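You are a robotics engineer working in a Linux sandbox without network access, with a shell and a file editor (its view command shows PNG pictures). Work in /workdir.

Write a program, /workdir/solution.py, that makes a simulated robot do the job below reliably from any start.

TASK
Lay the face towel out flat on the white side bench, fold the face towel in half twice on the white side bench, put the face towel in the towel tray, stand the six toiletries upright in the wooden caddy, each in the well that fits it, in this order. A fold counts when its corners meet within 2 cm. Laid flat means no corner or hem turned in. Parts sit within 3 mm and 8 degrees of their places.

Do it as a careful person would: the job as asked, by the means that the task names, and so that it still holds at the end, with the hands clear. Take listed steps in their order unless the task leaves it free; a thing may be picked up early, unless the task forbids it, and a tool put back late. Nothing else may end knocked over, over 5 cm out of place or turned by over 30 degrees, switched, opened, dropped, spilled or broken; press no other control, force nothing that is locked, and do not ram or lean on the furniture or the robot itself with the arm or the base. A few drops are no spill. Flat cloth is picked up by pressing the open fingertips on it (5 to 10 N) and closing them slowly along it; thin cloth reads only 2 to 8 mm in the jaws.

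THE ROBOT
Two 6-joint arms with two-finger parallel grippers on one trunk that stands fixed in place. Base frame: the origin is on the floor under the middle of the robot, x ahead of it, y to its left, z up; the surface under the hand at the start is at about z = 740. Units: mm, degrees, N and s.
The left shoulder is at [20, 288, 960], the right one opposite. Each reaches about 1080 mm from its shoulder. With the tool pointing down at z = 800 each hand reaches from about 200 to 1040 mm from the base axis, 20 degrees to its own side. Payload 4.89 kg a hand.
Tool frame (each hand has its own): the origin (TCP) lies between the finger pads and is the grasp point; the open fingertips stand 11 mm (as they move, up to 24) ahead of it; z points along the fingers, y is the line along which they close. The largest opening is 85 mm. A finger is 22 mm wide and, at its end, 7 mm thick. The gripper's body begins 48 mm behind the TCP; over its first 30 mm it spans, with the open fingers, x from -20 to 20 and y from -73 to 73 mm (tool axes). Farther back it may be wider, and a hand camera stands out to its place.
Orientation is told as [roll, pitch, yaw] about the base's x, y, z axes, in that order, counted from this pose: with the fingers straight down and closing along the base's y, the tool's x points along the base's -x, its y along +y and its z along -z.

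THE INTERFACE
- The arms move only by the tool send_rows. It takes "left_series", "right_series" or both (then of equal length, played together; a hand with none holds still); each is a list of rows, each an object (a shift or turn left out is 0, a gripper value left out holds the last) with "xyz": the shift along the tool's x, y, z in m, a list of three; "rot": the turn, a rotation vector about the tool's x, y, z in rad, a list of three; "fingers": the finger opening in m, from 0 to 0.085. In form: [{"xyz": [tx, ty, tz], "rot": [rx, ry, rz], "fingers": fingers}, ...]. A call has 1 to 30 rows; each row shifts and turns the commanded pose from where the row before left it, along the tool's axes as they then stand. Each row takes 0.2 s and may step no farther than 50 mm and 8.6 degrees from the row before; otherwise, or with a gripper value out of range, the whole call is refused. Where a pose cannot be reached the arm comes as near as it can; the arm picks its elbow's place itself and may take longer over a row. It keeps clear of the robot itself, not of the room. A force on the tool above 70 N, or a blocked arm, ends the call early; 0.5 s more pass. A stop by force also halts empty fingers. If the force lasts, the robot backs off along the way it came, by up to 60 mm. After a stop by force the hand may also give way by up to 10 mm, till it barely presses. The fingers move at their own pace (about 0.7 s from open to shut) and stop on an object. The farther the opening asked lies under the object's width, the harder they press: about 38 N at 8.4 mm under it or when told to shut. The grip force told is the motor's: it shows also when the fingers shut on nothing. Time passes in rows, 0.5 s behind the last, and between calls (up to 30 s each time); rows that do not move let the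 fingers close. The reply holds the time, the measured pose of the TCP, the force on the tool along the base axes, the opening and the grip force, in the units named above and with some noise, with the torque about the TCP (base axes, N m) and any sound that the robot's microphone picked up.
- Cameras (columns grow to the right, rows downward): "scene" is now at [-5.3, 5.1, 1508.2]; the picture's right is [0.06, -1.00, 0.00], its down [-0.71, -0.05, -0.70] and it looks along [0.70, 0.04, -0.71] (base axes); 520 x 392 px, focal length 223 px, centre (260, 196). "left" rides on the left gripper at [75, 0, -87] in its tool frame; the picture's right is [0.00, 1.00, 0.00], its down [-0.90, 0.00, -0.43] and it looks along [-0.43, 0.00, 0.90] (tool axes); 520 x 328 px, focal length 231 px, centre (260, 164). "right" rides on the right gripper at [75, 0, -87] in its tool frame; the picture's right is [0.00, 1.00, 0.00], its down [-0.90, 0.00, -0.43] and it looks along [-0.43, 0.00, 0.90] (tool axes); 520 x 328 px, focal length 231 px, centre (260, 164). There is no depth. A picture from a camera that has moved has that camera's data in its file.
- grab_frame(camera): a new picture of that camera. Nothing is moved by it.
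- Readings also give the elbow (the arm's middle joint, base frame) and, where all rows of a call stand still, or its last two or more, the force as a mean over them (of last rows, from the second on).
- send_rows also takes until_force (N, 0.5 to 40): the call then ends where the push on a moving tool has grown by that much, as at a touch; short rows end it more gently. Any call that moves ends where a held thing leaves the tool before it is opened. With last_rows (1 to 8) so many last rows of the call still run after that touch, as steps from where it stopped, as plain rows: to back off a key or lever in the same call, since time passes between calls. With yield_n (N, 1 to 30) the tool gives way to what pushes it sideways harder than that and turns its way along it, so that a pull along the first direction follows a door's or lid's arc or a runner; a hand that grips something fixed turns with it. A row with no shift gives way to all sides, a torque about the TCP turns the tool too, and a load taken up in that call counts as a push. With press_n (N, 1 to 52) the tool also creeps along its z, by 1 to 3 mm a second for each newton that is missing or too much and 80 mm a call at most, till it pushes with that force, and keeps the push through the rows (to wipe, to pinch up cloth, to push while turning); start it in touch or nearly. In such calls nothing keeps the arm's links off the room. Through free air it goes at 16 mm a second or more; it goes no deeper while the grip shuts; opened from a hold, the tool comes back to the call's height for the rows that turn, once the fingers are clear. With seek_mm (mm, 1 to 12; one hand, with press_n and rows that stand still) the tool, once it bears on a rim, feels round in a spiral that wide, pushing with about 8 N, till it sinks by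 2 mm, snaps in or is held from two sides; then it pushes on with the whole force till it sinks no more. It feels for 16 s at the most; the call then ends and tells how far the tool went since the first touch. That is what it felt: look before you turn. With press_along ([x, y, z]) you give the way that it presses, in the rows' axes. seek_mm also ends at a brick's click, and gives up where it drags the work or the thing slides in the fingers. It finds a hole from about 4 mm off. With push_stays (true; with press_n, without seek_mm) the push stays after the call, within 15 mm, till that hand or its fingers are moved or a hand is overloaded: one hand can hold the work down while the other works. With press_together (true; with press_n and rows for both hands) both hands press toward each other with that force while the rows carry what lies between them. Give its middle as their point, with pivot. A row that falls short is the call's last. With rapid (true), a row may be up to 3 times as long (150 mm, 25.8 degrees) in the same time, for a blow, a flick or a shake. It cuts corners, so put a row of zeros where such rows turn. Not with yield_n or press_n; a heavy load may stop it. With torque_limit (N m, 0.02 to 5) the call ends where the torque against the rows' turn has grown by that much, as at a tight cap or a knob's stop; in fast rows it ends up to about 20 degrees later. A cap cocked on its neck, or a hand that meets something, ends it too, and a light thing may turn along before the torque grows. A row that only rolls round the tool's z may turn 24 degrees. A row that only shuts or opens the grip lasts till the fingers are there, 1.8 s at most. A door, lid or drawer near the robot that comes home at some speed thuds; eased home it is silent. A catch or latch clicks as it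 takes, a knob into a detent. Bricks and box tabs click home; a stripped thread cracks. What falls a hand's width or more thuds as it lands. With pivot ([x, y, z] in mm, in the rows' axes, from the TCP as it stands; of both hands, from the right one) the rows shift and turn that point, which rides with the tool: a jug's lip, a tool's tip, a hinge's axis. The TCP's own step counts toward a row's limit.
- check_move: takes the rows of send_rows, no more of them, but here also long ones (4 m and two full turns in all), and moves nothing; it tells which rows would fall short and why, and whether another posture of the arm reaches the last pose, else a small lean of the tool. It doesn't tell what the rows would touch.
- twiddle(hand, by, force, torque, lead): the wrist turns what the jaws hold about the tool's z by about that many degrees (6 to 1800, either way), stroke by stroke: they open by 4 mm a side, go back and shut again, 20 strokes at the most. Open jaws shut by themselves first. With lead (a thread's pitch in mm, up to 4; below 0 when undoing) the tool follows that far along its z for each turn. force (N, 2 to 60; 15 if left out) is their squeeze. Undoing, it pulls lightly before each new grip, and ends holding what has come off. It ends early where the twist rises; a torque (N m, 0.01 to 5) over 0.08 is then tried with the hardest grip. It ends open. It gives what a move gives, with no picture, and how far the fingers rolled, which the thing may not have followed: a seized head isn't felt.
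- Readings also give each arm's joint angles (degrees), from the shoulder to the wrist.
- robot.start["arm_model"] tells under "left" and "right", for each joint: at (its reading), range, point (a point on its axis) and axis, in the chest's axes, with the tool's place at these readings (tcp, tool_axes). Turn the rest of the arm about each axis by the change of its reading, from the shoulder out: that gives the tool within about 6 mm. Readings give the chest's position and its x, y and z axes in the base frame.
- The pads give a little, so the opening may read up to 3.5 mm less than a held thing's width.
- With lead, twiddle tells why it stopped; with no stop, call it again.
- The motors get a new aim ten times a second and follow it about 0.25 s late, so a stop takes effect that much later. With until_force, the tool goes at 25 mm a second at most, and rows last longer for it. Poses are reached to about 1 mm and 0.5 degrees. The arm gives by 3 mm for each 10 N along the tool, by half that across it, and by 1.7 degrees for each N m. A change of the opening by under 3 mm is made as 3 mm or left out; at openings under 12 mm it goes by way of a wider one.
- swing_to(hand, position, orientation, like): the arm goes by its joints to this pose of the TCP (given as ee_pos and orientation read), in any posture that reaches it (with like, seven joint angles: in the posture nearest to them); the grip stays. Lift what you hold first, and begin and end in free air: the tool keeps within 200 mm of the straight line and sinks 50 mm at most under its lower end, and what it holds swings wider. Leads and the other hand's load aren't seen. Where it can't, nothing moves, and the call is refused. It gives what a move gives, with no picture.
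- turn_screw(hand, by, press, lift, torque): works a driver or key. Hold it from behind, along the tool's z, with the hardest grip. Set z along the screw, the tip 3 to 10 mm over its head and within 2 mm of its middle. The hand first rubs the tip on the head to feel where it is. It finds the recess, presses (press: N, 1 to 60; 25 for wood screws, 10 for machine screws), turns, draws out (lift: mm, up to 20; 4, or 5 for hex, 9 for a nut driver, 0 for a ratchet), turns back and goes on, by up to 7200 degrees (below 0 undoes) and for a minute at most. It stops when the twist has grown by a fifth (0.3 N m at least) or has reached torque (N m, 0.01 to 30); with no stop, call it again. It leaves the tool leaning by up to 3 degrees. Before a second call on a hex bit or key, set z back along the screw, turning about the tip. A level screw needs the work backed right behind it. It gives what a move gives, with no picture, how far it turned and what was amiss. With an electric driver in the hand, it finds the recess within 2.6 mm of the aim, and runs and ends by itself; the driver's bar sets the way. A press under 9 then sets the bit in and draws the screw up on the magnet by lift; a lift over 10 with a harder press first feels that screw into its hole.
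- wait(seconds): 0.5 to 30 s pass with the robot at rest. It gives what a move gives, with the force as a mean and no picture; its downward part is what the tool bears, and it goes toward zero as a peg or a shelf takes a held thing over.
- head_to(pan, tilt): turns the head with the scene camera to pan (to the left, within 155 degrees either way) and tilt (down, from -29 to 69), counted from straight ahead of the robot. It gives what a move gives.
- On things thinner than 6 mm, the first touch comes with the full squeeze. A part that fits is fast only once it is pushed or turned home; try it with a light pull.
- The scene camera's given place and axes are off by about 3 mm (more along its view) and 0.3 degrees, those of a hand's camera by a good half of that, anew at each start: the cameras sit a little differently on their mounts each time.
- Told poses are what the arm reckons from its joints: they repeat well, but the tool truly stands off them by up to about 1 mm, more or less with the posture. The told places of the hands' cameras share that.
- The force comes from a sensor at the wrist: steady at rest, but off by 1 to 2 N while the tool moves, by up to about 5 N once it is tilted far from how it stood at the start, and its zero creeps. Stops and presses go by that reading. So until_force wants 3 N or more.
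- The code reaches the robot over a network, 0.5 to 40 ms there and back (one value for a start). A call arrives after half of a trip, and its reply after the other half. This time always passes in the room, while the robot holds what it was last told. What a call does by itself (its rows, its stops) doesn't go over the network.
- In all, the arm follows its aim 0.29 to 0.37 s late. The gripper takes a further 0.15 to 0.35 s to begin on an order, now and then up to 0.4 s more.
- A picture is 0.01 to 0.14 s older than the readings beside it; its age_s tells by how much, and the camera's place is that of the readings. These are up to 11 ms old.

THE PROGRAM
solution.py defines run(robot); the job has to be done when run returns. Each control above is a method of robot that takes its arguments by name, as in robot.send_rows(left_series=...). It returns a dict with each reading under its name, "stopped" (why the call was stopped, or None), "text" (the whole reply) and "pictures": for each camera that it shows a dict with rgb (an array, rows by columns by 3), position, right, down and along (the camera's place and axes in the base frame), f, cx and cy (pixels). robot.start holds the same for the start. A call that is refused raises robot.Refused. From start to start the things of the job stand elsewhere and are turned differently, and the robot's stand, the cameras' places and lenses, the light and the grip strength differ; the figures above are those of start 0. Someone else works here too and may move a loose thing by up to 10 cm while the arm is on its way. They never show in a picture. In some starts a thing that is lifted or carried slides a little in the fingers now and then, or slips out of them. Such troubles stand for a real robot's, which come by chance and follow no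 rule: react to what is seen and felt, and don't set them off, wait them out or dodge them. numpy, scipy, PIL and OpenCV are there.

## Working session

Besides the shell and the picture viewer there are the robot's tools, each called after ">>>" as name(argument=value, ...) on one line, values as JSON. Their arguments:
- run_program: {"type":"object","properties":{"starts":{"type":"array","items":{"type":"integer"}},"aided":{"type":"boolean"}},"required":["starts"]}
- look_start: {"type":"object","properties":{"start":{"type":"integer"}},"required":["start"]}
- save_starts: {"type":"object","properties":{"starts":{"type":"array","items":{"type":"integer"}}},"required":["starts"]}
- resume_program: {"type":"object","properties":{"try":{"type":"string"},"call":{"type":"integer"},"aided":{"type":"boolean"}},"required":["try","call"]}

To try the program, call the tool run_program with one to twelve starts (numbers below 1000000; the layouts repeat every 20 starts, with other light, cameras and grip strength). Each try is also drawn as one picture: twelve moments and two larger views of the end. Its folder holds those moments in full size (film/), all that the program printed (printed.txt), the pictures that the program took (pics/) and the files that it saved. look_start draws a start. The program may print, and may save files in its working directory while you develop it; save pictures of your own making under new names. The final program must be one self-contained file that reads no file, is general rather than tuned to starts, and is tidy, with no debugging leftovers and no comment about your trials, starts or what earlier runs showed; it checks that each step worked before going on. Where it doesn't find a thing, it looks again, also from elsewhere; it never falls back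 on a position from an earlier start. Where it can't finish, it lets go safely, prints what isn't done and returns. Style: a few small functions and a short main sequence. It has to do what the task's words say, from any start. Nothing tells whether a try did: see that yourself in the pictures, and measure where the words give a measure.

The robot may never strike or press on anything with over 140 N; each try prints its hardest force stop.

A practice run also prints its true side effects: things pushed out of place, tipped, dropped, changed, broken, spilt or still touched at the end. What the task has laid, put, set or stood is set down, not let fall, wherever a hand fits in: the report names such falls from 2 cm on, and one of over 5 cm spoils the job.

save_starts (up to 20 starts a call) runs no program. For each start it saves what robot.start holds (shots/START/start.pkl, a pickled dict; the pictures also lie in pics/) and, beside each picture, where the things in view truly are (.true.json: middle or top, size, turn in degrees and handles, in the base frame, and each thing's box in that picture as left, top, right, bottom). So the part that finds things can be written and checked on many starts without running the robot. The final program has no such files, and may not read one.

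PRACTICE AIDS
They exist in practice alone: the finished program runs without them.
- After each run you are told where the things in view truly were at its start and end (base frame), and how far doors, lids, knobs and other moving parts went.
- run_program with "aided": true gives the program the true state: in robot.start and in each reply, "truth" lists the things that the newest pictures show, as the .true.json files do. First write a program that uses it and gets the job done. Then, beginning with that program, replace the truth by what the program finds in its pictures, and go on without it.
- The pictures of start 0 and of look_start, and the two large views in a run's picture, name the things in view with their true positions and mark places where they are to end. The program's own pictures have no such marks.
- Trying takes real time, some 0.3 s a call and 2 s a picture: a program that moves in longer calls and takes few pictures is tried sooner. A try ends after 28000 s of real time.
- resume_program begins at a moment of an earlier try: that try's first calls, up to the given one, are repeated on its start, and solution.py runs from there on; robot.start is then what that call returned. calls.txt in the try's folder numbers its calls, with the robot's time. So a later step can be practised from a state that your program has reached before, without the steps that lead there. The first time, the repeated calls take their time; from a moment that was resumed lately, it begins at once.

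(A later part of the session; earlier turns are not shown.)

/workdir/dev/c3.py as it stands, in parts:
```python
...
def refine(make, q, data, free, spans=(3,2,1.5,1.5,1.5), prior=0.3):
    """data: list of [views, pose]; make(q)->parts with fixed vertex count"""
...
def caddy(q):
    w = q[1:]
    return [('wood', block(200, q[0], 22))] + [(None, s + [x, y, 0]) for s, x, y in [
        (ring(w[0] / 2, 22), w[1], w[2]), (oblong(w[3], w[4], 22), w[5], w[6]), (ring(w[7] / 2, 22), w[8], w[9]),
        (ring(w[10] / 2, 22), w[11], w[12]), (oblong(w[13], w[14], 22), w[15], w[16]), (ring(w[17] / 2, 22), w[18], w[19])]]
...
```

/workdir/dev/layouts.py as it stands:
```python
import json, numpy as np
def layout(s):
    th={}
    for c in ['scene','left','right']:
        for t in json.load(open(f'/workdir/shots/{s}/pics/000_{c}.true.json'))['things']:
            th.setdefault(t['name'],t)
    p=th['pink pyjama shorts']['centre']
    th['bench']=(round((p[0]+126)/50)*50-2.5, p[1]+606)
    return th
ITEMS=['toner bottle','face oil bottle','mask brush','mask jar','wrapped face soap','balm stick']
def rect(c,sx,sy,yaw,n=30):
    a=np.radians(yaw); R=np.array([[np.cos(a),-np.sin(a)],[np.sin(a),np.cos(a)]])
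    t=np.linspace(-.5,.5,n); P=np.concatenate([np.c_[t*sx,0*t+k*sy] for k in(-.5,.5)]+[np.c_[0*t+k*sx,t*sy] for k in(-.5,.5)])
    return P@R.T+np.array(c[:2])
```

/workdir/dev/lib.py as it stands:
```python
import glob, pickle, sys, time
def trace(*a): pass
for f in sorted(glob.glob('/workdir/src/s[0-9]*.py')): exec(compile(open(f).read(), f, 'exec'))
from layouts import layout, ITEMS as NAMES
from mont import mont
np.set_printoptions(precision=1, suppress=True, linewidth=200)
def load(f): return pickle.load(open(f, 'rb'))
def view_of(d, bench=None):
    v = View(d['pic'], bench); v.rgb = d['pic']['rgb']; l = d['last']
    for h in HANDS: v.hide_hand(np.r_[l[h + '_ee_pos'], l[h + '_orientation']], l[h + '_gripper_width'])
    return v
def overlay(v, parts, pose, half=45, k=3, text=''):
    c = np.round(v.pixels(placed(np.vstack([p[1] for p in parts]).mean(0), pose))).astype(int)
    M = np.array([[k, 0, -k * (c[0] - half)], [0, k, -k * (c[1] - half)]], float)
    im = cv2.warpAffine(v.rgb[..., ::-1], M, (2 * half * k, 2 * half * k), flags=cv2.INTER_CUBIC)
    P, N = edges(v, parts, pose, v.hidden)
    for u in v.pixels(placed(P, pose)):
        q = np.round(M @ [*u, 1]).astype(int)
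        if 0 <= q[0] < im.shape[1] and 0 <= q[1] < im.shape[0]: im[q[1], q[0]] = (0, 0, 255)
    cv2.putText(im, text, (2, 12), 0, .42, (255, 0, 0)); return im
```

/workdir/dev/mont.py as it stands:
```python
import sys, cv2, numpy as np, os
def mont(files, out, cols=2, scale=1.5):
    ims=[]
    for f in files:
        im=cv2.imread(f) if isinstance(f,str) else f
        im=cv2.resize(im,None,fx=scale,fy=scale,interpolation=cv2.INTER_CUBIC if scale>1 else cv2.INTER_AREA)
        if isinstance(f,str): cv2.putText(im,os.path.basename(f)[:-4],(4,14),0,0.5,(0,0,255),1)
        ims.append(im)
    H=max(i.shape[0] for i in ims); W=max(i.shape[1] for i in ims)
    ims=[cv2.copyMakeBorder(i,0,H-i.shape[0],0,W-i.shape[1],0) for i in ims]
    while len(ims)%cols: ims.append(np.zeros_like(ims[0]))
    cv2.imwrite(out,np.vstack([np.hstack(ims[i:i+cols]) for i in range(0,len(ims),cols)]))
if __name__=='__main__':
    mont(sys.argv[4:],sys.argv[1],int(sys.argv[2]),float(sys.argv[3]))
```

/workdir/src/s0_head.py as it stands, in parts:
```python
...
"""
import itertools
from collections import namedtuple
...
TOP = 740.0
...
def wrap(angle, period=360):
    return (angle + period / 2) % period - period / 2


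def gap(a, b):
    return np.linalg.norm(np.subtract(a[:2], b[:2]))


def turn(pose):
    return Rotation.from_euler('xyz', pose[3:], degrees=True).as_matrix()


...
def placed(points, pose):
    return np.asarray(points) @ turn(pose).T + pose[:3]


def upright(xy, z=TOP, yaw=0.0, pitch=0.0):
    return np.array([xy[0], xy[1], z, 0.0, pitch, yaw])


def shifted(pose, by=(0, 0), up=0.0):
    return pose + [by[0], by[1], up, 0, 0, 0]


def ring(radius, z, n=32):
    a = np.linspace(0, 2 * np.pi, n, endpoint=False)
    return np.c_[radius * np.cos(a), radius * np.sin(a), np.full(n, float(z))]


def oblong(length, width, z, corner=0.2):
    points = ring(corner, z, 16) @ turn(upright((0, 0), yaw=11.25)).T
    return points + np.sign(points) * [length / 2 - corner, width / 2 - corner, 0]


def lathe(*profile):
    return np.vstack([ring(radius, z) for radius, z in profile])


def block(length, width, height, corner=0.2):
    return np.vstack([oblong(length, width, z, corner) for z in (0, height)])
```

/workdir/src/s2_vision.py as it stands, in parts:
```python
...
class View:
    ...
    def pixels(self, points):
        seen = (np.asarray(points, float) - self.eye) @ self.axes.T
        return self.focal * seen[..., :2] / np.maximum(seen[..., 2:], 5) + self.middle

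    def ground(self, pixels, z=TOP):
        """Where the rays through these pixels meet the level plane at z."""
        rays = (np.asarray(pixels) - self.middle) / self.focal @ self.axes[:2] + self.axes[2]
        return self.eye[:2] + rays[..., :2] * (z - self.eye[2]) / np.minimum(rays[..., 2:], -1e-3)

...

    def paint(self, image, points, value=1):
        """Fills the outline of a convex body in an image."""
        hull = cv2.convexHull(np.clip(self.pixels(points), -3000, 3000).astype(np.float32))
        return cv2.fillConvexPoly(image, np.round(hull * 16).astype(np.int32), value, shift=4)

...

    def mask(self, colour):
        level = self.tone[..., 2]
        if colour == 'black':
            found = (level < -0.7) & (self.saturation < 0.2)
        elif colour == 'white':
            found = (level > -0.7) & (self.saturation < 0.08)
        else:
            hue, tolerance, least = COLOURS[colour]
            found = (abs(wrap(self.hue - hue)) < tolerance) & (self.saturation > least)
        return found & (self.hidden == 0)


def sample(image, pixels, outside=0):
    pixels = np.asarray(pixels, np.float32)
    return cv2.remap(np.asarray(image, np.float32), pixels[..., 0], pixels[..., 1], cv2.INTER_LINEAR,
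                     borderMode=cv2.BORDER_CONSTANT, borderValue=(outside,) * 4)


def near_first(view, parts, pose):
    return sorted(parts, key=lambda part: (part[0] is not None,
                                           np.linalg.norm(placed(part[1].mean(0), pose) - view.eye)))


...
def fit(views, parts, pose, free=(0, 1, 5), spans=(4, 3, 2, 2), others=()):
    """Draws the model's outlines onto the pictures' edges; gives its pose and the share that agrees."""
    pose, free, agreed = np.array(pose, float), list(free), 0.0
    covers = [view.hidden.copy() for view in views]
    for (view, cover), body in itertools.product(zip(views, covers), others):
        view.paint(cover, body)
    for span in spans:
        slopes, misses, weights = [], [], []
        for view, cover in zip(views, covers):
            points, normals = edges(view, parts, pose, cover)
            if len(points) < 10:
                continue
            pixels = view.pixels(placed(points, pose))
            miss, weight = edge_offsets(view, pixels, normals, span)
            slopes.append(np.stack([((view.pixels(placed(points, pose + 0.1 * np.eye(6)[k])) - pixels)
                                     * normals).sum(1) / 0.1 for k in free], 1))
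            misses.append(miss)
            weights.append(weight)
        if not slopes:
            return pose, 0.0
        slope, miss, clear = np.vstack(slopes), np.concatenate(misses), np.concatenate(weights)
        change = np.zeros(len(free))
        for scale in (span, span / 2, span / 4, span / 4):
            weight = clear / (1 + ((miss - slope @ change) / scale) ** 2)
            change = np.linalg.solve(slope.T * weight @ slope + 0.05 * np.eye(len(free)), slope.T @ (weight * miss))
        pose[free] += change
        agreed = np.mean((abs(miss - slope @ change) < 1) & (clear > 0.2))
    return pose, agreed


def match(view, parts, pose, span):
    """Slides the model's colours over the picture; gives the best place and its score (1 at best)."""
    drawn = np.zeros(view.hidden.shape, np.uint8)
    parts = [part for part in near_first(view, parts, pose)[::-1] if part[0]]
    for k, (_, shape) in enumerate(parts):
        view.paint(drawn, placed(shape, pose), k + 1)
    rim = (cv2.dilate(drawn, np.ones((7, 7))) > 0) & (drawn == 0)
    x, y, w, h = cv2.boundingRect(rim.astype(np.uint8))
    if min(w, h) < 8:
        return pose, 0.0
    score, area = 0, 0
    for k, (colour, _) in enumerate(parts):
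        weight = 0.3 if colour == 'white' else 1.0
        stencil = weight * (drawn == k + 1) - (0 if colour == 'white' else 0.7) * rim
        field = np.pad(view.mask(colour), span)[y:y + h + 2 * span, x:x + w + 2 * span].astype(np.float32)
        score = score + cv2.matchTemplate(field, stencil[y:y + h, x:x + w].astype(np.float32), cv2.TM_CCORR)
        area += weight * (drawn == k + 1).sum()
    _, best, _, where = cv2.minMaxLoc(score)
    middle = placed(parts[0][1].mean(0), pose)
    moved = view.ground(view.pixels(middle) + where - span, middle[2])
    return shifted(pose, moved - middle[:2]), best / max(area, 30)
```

```bash
cd /workdir/src; python3 - <<'EOF'
p='s0_head.py'; s=open(p).read()
s=s.replace('''def block(length, width, height, corner=0.2):
    return np.vstack([oblong(length, width, z, corner) for z in (0, height)])
''','''def block(length, width, height, corner=0.2, bevel=0.0):
    return np.vstack([oblong(length - 2 * inset, width - 2 * inset, z, corner - inset)
                      for inset, z in ((bevel, 0), (0, bevel), (0, height - bevel), (bevel, height))])
''')
open(p,'w').write(s)
EOF
cat > s3_things.py <<'EOF'
# ---------------------------------------------------------------- the rigid things

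# size: length, width, height; symmetry: the turn after which it looks the same (0: round);
# parts: convex bodies with their colours; well: its place in the caddy.
Model = namedtuple('Model', 'size symmetry parts well', defaults=[None])

TOILETRIES = {
    'mask jar': Model((48, 48, 36), 0, [('mint', lathe((22, 0), (24, 2), (24, 26))),
                                        ('white', lathe((24, 26), (24, 36)))], (-62, -27)),
    'face soap': Model((50, 22, 38), 180, [('lilac', block(49.8, 21.8, 38, 2, 1))], (6, -27)),
    'balm stick': Model((29, 29, 54), 0, [('yellow', lathe((12.5, 0), (14.5, 2), (14.5, 35.5))),
                                          ('white', lathe((14.5, 35.5), (14.5, 54)))], (72, -27)),
    'face oil': Model((27, 27, 75), 90, [('amber', block(26.8, 26.8, 46, 2, 1.2)),
                                         ('gold', lathe((8.1, 46), (8.1, 57.5))),
                                         ('black', lathe((6, 57.5), (6, 68.5), (3, 75)))], (-2, 31)),
    'mask brush': Model((21, 21, 78), 0, [('black', lathe((8.5, 0), (10.5, 2), (10.4, 44))),
                                          ('gold', lathe((10.6, 44), (10.6, 54.5))),
                                          ('tan', lathe((10.5, 54.5), (12, 62), (12.3, 70), (10.8, 75), (4, 78)))],
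                        (66, 31)),
    'toner bottle': Model((36, 36, 84), 0, [('blue', lathe((16.5, 0), (18, 1.5), (18, 58.5), (11, 66))),
                                            ('white', lathe((11, 67.5), (11, 84)))], (-68, 31)),
}
WELL_RIMS = {name: (None, (oblong(*np.add(m.size[:2], 2.3), 22) if m.symmetry else ring(m.size[0] / 2 + 1.1, 22))
                    + [*m.well, 0]) for name, m in TOILETRIES.items()}
MODELS = {**TOILETRIES,
          'caddy': Model((200, 118, 22), 360, [('wood', block(200, 118, 22)), *WELL_RIMS.values()]),
          'tray': Model((225, 225, 22), 90, [('pink', block(225, 225, 22, 16))])}


def body(name, pose):
    return placed(np.vstack([shape for _, shape in MODELS[name].parts]), pose)


def on_bench(bench, xy, margin=0):
    return (abs((xy[:2] - bench[:2]) @ turn(bench)[:2, :2]) < np.divide(BENCH, 2) + margin).all()


def settle_model(views, name, pose):
    """Fits a standing thing near this pose; gives the pose and how well it explains the pictures."""
    model = MODELS[name]
    pose, agreed = fit(views, model.parts, pose, (0, 1, 5) if model.symmetry else (0, 1))
    return pose, min(agreed + 0.1, max(match(view, model.parts, pose, 1)[1] for view in views))


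def candidates(view, name):
    """Rough standing poses of a thing, one for each patch of its colours on the bench."""
    model = MODELS[name]
    for colour, shape in model.parts:
        if colour in (None, 'white', 'gold'):
            continue
        found = (view.mask(colour) & view.on_bench).astype(np.uint8)
        count, _, stats, middles = cv2.connectedComponentsWithStats(found)
        for k in np.argsort(-stats[1:, 4])[:4] + 1:
            xy = view.ground(middles[k], TOP + shape[:, 2].mean())
            area = stats[k, 4] * (np.linalg.norm(view.eye - [*xy, TOP]) / view.focal) ** 2
            if 0.1 < area / (model.size[0] * model.size[1]) < 8:
                span = int(max(stats[k, 2:4]) / 3) + 4
                options = [match(view, model.parts, upright(xy, yaw=yaw), span)
                           for yaw in range(0, min(model.symmetry, 180) or 1, 10)]
                pose, score = max(options, key=lambda option: option[1])
                if score > 0.3:
                    yield from (pose + [0, 0, 0, 0, 0, yaw] for yaw in range(0, model.symmetry or 1, 180))


def find(views, name, bench, known=None):
    """The pose of a standing thing in these pictures, or None."""
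    options = [] if known is None else [settle_model(views, name, known)]
    if not options or options[0][1] < 0.65:
        for view in views:
            for pose in candidates(view, name):
                options.append(settle_model([view], name, fit([view], MODELS[name].parts, pose, spans=(8, 6))[0]))
    pose, score = max([o for o in options if on_bench(bench, o[0])], key=lambda o: o[1], default=(None, 0))
    trace('find', name, pose, score)  #dbg
    return pose if score > 0.5 else None


def find_bench(views, near):
    """Looks for the bench's front and side edges around a place that is on it."""
    xs, ys = near[0] + np.arange(-500, 400, 4.0), near[1] + np.arange(-800, 800, 4.0)
    grid = np.stack(np.meshgrid(xs, ys, [TOP], indexing='ij'), -1)[:, :, 0]
    shade = sum(sample(view.mask('white') - 0.5 * (view.hidden == 0), view.pixels(grid)) for view in views)
    depth, length = BENCH[0] // 4, BENCH[1] // 4
    stencil = np.pad(np.pad(np.zeros((depth - 26, length - 12)), 6, constant_values=1), 6, constant_values=-1)[:-12]
    where = cv2.minMaxLoc(cv2.matchTemplate(shade, stencil.astype(np.float32), cv2.TM_CCORR))[3]
    rough = upright((xs[where[1] + 6] + BENCH[0] / 2 - 2, ys[where[0] + 6] + BENCH[1] / 2 - 2))
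    return fit(views, [(None, oblong(*BENCH, 0))], rough)[0]


EOF
cd ../dev; cat > c6.py <<'EOF'
from lib import *
TN=dict(zip(['toner bottle','face oil','mask brush','mask jar','face soap','balm stick','caddy','tray'],NAMES+['wooden caddy','towel tray']))
import builtins
last={}
def trace(k,n,p,s): last[n]=s
import lib; lib.trace=trace
def sets():
    for s in range(20):
        st=load(f'/workdir/shots/{s}/start.pkl')
        for c in ('left','right'): yield s,c,dict(pic=st['pictures'][c],last=st)
    for f in sorted(glob.glob('/workdir/runs/011_*/look_*[tf]_*.pkl')):
        yield int(f.split('start')[1].split('/')[0]),f[-28:],load(f)
if __name__=='__main__':
  ims=[]; stat={n:[] for n in TN}; t0=time.time(); N=0
  for s,c,d in sets():
    L=layout(s); B=upright(L['bench']); v=view_of(d,B); N+=1
    for n,tn in TN.items():
        t=L[tn]; tp=upright(t.get('centre',t.get('top')),740,t['yaw']); u=v.pixels(body(n,tp)); vis=(sample(v.hidden,u[None],1)==0).mean()
        p=find([v],n,B)
        if p is None:
            if vis>.9: print('miss',s,c,n,'%.2f'%last[n]); ims.append(overlay(v,MODELS[n].parts,tp,40,3,'miss %s %.2f'%(n,last[n])))
        else:
            e=gap(p,tp); ey=abs(wrap(p[5]-tp[5],MODELS[n].symmetry)) if MODELS[n].symmetry else 0
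            if e>9 or ey>5: print('WRONG',s,c,n,'%.2f vis %.1f e %.0f %.0f'%(last[n],vis,e,ey)); ims.append(overlay(v,MODELS[n].parts,p,40,3,'WRONG %s %.2f'%(n,last[n])))
            else: stat[n].append(last[n])
  print((time.time()-t0)/N); [print(n,len(v),np.percentile(v,[5,25,50]).round(2).tolist()) for n,v in stat.items()]
  mont(ims[:40],'../v/m.png',8,1)
EOF
python3 c6.py
```

```text
WRONG 0 left face oil 0.56 vis 0.3 e 9 5
WRONG 0 left face soap 0.58 vis 0.2 e 15 57
WRONG 0 right face oil 0.84 vis 1.0 e 4 5
miss 1 right balm stick 0.39
WRONG 2 left caddy 0.60 vis 0.4 e 59 90
WRONG 4 right caddy 0.59 vis 0.6 e 1 179
WRONG 6 left face oil 0.83 vis 0.1 e 2 32
WRONG 6 left caddy 0.52 vis 0.1 e 10 180
miss 6 right mask jar 0.00
WRONG 7 right face oil 0.58 vis 1.0 e 2 5
miss 7 right mask jar 0.00
WRONG 8 left face oil 0.81 vis 0.9 e 7 6
WRONG 9 right caddy 0.68 vis 0.5 e 35 0
WRONG 12 left caddy 0.55 vis 0.3 e 14 14
WRONG 13 left caddy 0.53 vis 0.3 e 23 177
miss 13 right mask jar 0.00
WRONG 13 right face soap 0.52 vis 0.5 e 13 40
WRONG 13 right caddy 0.76 vis 0.8 e 1 179
WRONG 14 right caddy 0.71 vis 0.7 e 26 1
WRONG 15 left face oil 0.64 vis 0.1 e 5 18
WRONG 15 right face oil 0.67 vis 1.0 e 1 8
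miss 15 right mask jar 0.21
WRONG 16 left caddy 0.54 vis 0.2 e 112 0
WRONG 16 right face oil 0.70 vis 1.0 e 3 9
WRONG 17 right caddy 0.61 vis 0.6 e 42 1
WRONG 18 left face oil 0.77 vis 0.7 e 3 6
WRONG 18 right face oil 0.71 vis 1.0 e 3 12
WRONG 19 left caddy 0.65 vis 0.3 e 7 180
miss 19 right mask jar 0.00
WRONG 0 _start0/look_000_left_sv.pkl face oil 0.92 vis 0.2 e 8 13
miss 0 start0/look_001_right_sv.pkl mask jar 0.00
WRONG 0 start0/look_001_right_sv.pkl caddy 0.69 vis 0.8 e 6 180
WRONG 0 07_right_face-oil-bottle.pkl caddy 0.74 vis 0.5 e 34 0
WRONG 10 start10/look_000_left_sv.pkl caddy 0.70 vis 0.2 e 58 90
WRONG 10 start10/look_000_left_sv.pkl tray 0.77 vis 0.8 e 9 0
WRONG 10 t10/look_003_right_caddy.pkl caddy 0.69 vis 1.0 e 17 0
WRONG 10 t10/look_004_right_caddy.pkl face oil 0.54 vis 0.3 e 4 14
WRONG 10 07_right_face-oil-bottle.pkl caddy 0.57 vis 0.4 e 62 89
miss 10 ook_008_right_mask-brush.pkl balm stick 0.00
WRONG 10 ook_008_right_mask-brush.pkl caddy 0.56 vis 0.4 e 41 89
WRONG 3 ook_008_right_mask-brush.pkl caddy 0.63 vis 0.8 e 3 180
miss 3 /look_009_right_mask-jar.pkl mask jar 0.00
miss 3 _right_wrapped-face-soap.pkl balm stick 0.32
WRONG 3 _right_wrapped-face-soap.pkl caddy 0.69 vis 0.2 e 29 0
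WRONG 3 ook_011_right_balm-stick.pkl mask brush 0.57 vis 0.0 e 220 0
WRONG 8 _start8/look_000_left_sv.pkl face oil 0.85 vis 1.0 e 6 8
WRONG 8 start8/look_001_right_sv.pkl face oil 0.70 vis 1.0 e 3 5
miss 8 start8/look_001_right_sv.pkl mask jar 0.00
miss 8 start8/look_001_right_sv.pkl balm stick 0.50
miss 8 07_right_face-oil-bottle.pkl mask jar 0.00
WRONG 8 _right_wrapped-face-soap.pkl caddy 0.54 vis 0.5 e 25 180
0.5131560138293675
toner bottle 49 [0.65, 0.79, 0.84]
face oil 33 [0.59, 0.69, 0.78]
mask brush 46 [0.64, 0.72, 0.76]
mask jar 42 [0.62, 0.91, 0.92]
face soap 46 [0.92, 0.95, 0.96]
balm stick 46 [0.79, 0.87, 0.91]
caddy 29 [0.68, 0.85, 0.89]
tray 21 [0.55, 0.61, 0.67]
```

View /workdir/v/m.png

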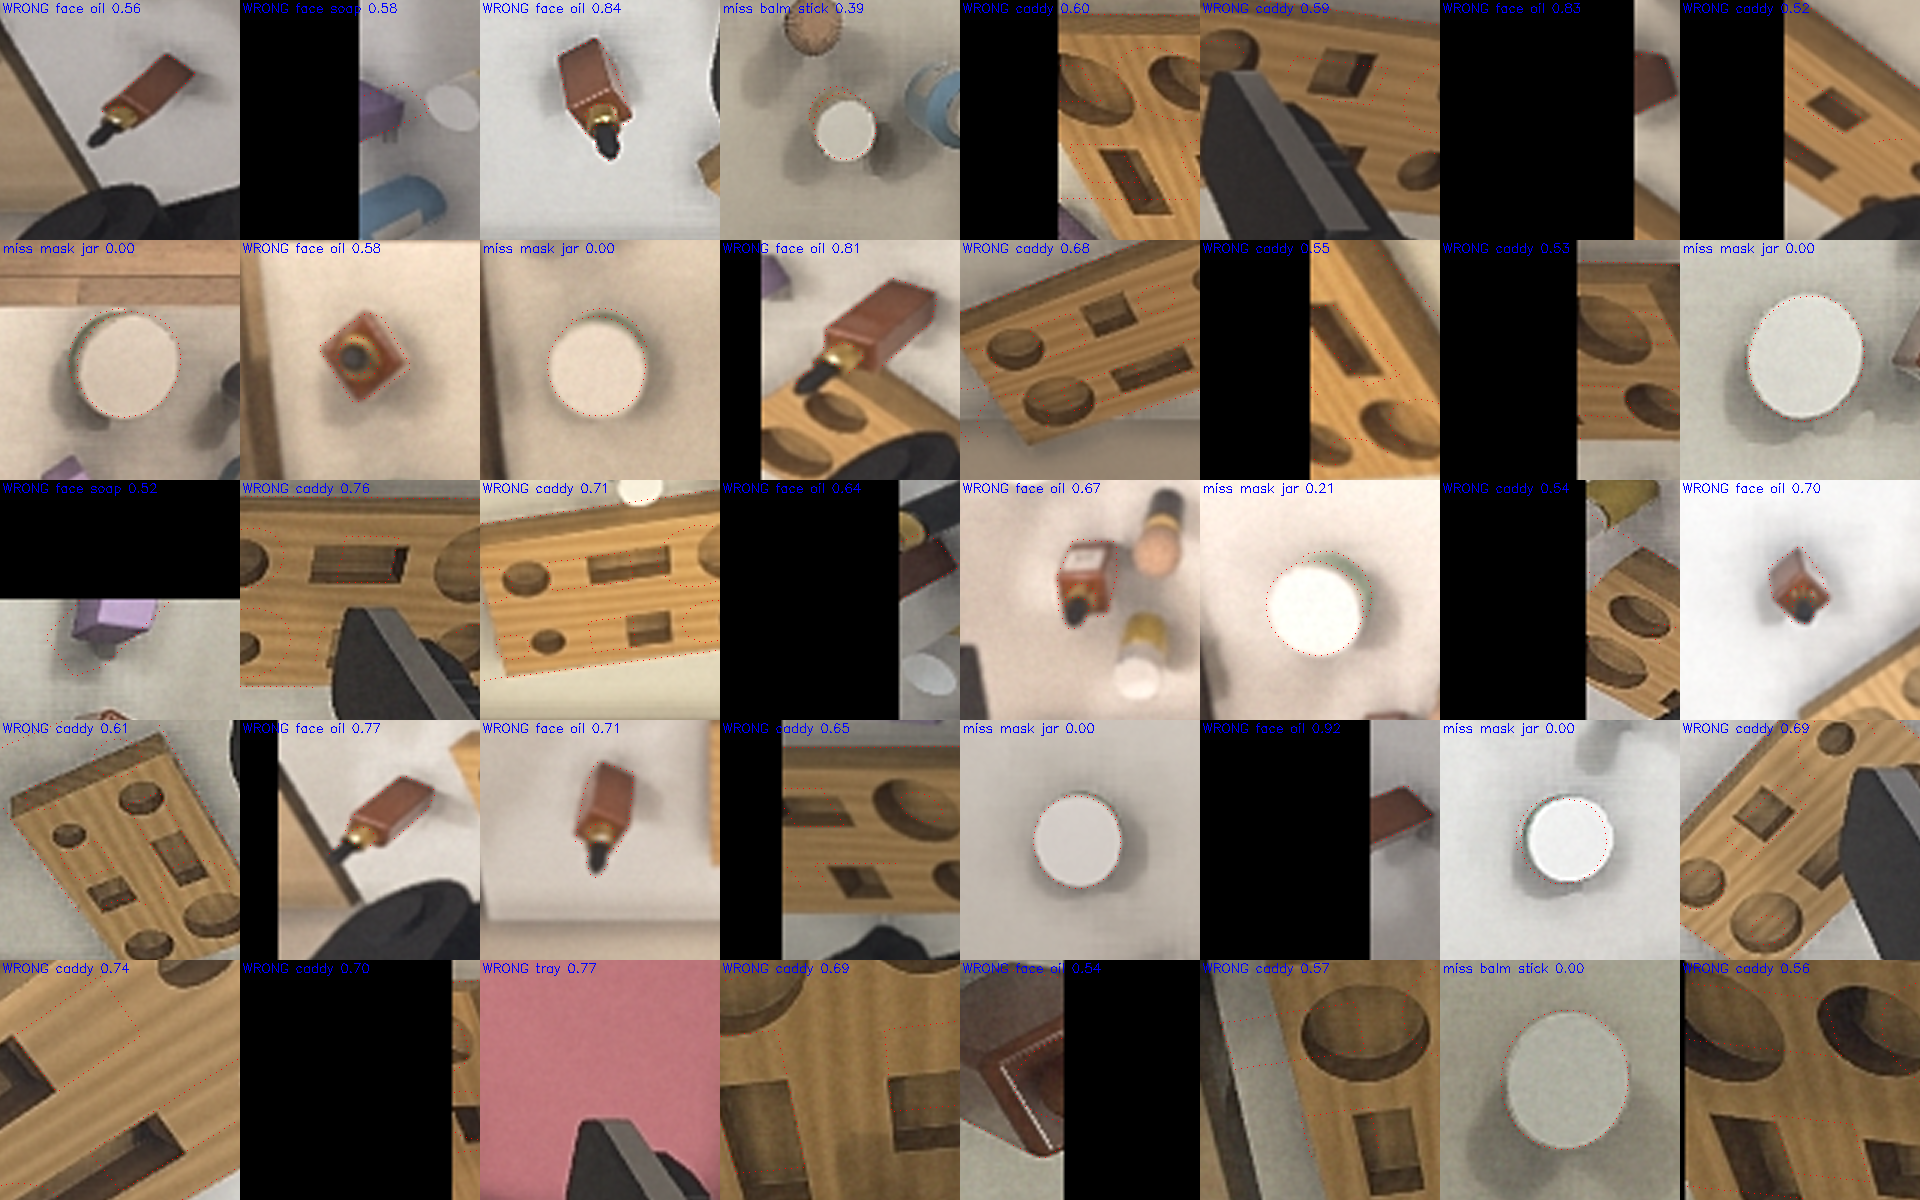

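```bash
cd /workdir/src; python3 - <<'EOF'
p='s2_vision.py'; s=open(p).read()
a=s.index("def match(")
s=s[:a]+'''def match(view, parts, pose, span):
    """Slides the model's colours over the picture; gives the best place and its score (1 at best)."""
    margin = 150
    canvas = np.pad(np.zeros_like(view.hidden), margin)
    parts = [part for part in near_first(view, parts, pose)[::-1] if part[0]]
    for k, (_, shape) in enumerate(parts):
        view.paint(canvas, placed(shape, pose), k + 1, margin)
    rim = (cv2.dilate(canvas, np.ones((7, 7))) > 0) & (canvas == 0)
    x, y, w, h = cv2.boundingRect(rim.astype(np.uint8))
    if min(w, h) < 8:
        return pose, 0.0
    drawn, rim = canvas[y:y + h, x:x + w], rim[y:y + h, x:x + w]

    def slide(mask, stencil):
        field = np.pad(mask, span + margin)[y:y + h + 2 * span, x:x + w + 2 * span]
        return cv2.matchTemplate(field.astype(np.float32), stencil.astype(np.float32), cv2.TM_CCORR)

    weights = [(0.3 if colour == 'white' else 1) * (drawn == k + 1) for k, (colour, _) in enumerate(parts)]
    score = sum(slide(view.mask(colour), weight - 0.7 * rim * (colour != 'white'))
                for (colour, _), weight in zip(parts, weights))
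    score /= np.maximum(slide(view.hidden == 0, sum(weights)), max(0.6 * sum(weights).sum(), 20))
    _, best, _, where = cv2.minMaxLoc(score)
    middle = placed(parts[0][1].mean(0), pose)
    moved = view.ground(view.pixels(middle) + where - span, middle[2])
    return shifted(pose, moved - middle[:2]), best


'''
s=s.replace('''    def paint(self, image, points, value=1):
        """Fills the outline of a convex body in an image."""
        hull = cv2.convexHull(np.clip(self.pixels(points), -3000, 3000).astype(np.float32))''','''    def paint(self, image, points, value=1, margin=0):
        """Fills the outline of a convex body in an image."""
        hull = cv2.convexHull(np.clip(self.pixels(points) + margin, -3000, 3000).astype(np.float32))''')
s=s.replace("agreed = np.mean((abs(miss - slope @ change) < 1) & (clear > 0.2))","agreed = np.mean((abs(miss - slope @ change) < 0.7) & (clear > 0.1))")
s=s.replace('''    def mask(self, colour):
        level = self.tone[..., 2]
''','''    @functools.lru_cache(40)
    def mask(self, colour):
        level = self.tone[..., 2]
''')
open(p,'w').write(s)
p='s0_head.py'; s=open(p).read(); s=s.replace("import itertools","import functools\nimport itertools"); open(p,'w').write(s)
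p='s3_things.py'; s=open(p).read()
s=s.replace('''(6, 68.5), (3, 75)))], (-2, 31)),''','''(6, 68.5), (3, 75))),
                                         (None, oblong(26, 26, 45.6, 2))], (-2, 31)),''')
s=s.replace("return pose, min(agreed + 0.1, max(match(view, model.parts, pose, 1)[1] for view in views))","m = max(match(view, model.parts, pose, 1)[1] for view in views); DBG[name, tuple(pose)] = agreed, m\n    return pose, agreed * m")
s=s.replace("def body(","DBG = {}\ndef body(").replace("options[0][1] < 0.65","options[0][1] < 0.55").replace("score > 0.5 else","score > 0.3 else")
open(p,'w').write(s)
EOF
cd ../dev; cat > c7.py <<'EOF'
from c3 import *
from c6 import sets
def tray(q): return [('pink',np.vstack([oblong(q[0],q[0],0,q[1]),oblong(q[2],q[2],q[4],q[3]),oblong(q[2],q[2],22,q[3])]))]
data=[]
for s,c,d in sets():
    L=layout(s); t=L['towel tray']; tp=upright(t.get('centre',t.get('top')),740,t['yaw']); v=view_of(d,upright(L['bench']))
    if (sample(v.hidden,v.pixels(body('tray',tp))[None],1)==0).mean()>.7: data.append([[v],fit([v],MODELS['tray'].parts,tp)[0]])
print(len(data),*refine(tray,[215,16,225,16,18],data,(0,1,5),(4,3,3,2,2,2)))
q=refine(tray,[215,16,225,16,18],data,(0,1,5),(4,3,3,2,2,2))[0]
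mont([overlay(d[0][0],tray(q),d[1],90,3) for d in data[:3]],'../v/m.png',3,1)
EOF
python3 c7.py; sed -i "s/last\[n\]=s/last[n]=s; last[n,0]=DBG.get((n,tuple(p))) if p is not None else 0/; s/'%.2f vis %.1f e %.0f %.0f'%(last\[n\],vis,e,ey)/np.round(last[n,0],2).tolist(),'vis %.1f e %.0f %.0f'%(vis,e,ey)/; s/stat\[n\].append(last\[n\])/stat[n].append(last[n,0])/; s/np.percentile(v,\[5,25,50\])/np.percentile(v,[5,25,50],axis=0).T/; s/'..\/v\/m.png'/'..\/v\/m2.png'/; s/if vis>.9:/if vis>.9 and 'jar' not in n:/" c6.py; python3 c6.py
```

```text
21 [216.64  18.52 223.54  21.58  10.26] [0.2  0.44 0.07 0.21 0.36] [0.18 0.31 0.32 0.41 0.35 0.28 0.19 0.27 0.34 0.4  0.37 0.41 0.23 0.32 0.29 0.42 0.41 0.28 0.39 0.29 0.41]
WRONG 0 left face oil [0.92, 0.89] vis 0.3 e 9 3
miss 1 right balm stick 0.08
WRONG 2 left caddy [0.45, 0.83] vis 0.4 e 59 90
WRONG 4 left face soap [0.6, 0.65] vis 0.3 e 14 41
WRONG 8 left face oil [0.77, 0.86] vis 0.9 e 7 6
WRONG 9 left face soap [0.58, 0.64] vis 0.4 e 19 41
WRONG 11 left caddy [0.49, 0.95] vis 0.7 e 4 179
WRONG 17 left caddy [0.99, 0.93] vis 0.5 e 10 0
WRONG 18 left face oil [0.75, 0.83] vis 0.7 e 3 6
WRONG 18 right face oil [0.49, 0.8] vis 1.0 e 2 8
WRONG 0 _start0/look_000_left_sv.pkl face oil [0.88, 0.62] vis 0.1 e 7 13
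WRONG 0 k_006_right_toner-bottle.pkl face oil [0.65, 0.75] vis 0.1 e 3 25
WRONG 0 07_right_face-oil-bottle.pkl caddy [0.47, 0.92] vis 0.5 e 47 0
WRONG 0 /look_009_right_mask-jar.pkl caddy [0.65, 0.65] vis 0.3 e 62 90
WRONG 10 start10/look_000_left_sv.pkl tray [0.74, 0.98] vis 0.8 e 9 0
WRONG 10 t10/look_003_right_caddy.pkl caddy [0.49, 0.81] vis 1.0 e 37 180
miss 10 ook_008_right_mask-brush.pkl balm stick 0.00
WRONG 3 rt3/look_005_right_caddy.pkl caddy [0.45, 0.84] vis 0.9 e 13 0
miss 3 _right_wrapped-face-soap.pkl balm stick 0.12
WRONG 3 _right_wrapped-face-soap.pkl caddy [0.53, 0.81] vis 0.2 e 44 90
WRONG 8 _start8/look_000_left_sv.pkl face oil [0.6, 0.85] vis 1.0 e 7 8
miss 8 start8/look_001_right_sv.pkl balm stick 0.22
WRONG 8 rt8/look_005_right_caddy.pkl face soap [0.56, 0.57] vis 0.4 e 3 28
WRONG 8 _right_wrapped-face-soap.pkl face oil [0.42, 0.76] vis 0.2 e 3 13
WRONG 8 _right_wrapped-face-soap.pkl caddy [0.59, 0.95] vis 0.5 e 16 180
0.321389859630948
toner bottle 51 [[0.62, 0.75, 0.82], [0.61, 0.75, 0.85]]
face oil 40 [[0.56, 0.64, 0.68], [0.56, 0.71, 0.77]]
mask brush 46 [[0.67, 0.77, 0.85], [0.6, 0.71, 0.74]]
mask jar 44 [[0.7, 0.8, 0.86], [0.8, 0.91, 0.93]]
face soap 47 [[0.77, 0.91, 0.97], [0.92, 0.95, 0.96]]
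balm stick 46 [[0.53, 0.67, 0.77], [0.81, 0.9, 0.93]]
caddy 39 [[0.47, 0.72, 0.81], [0.86, 0.92, 0.94]]
tray 22 [[0.47, 0.55, 0.63], [0.89, 0.95, 0.97]]
```

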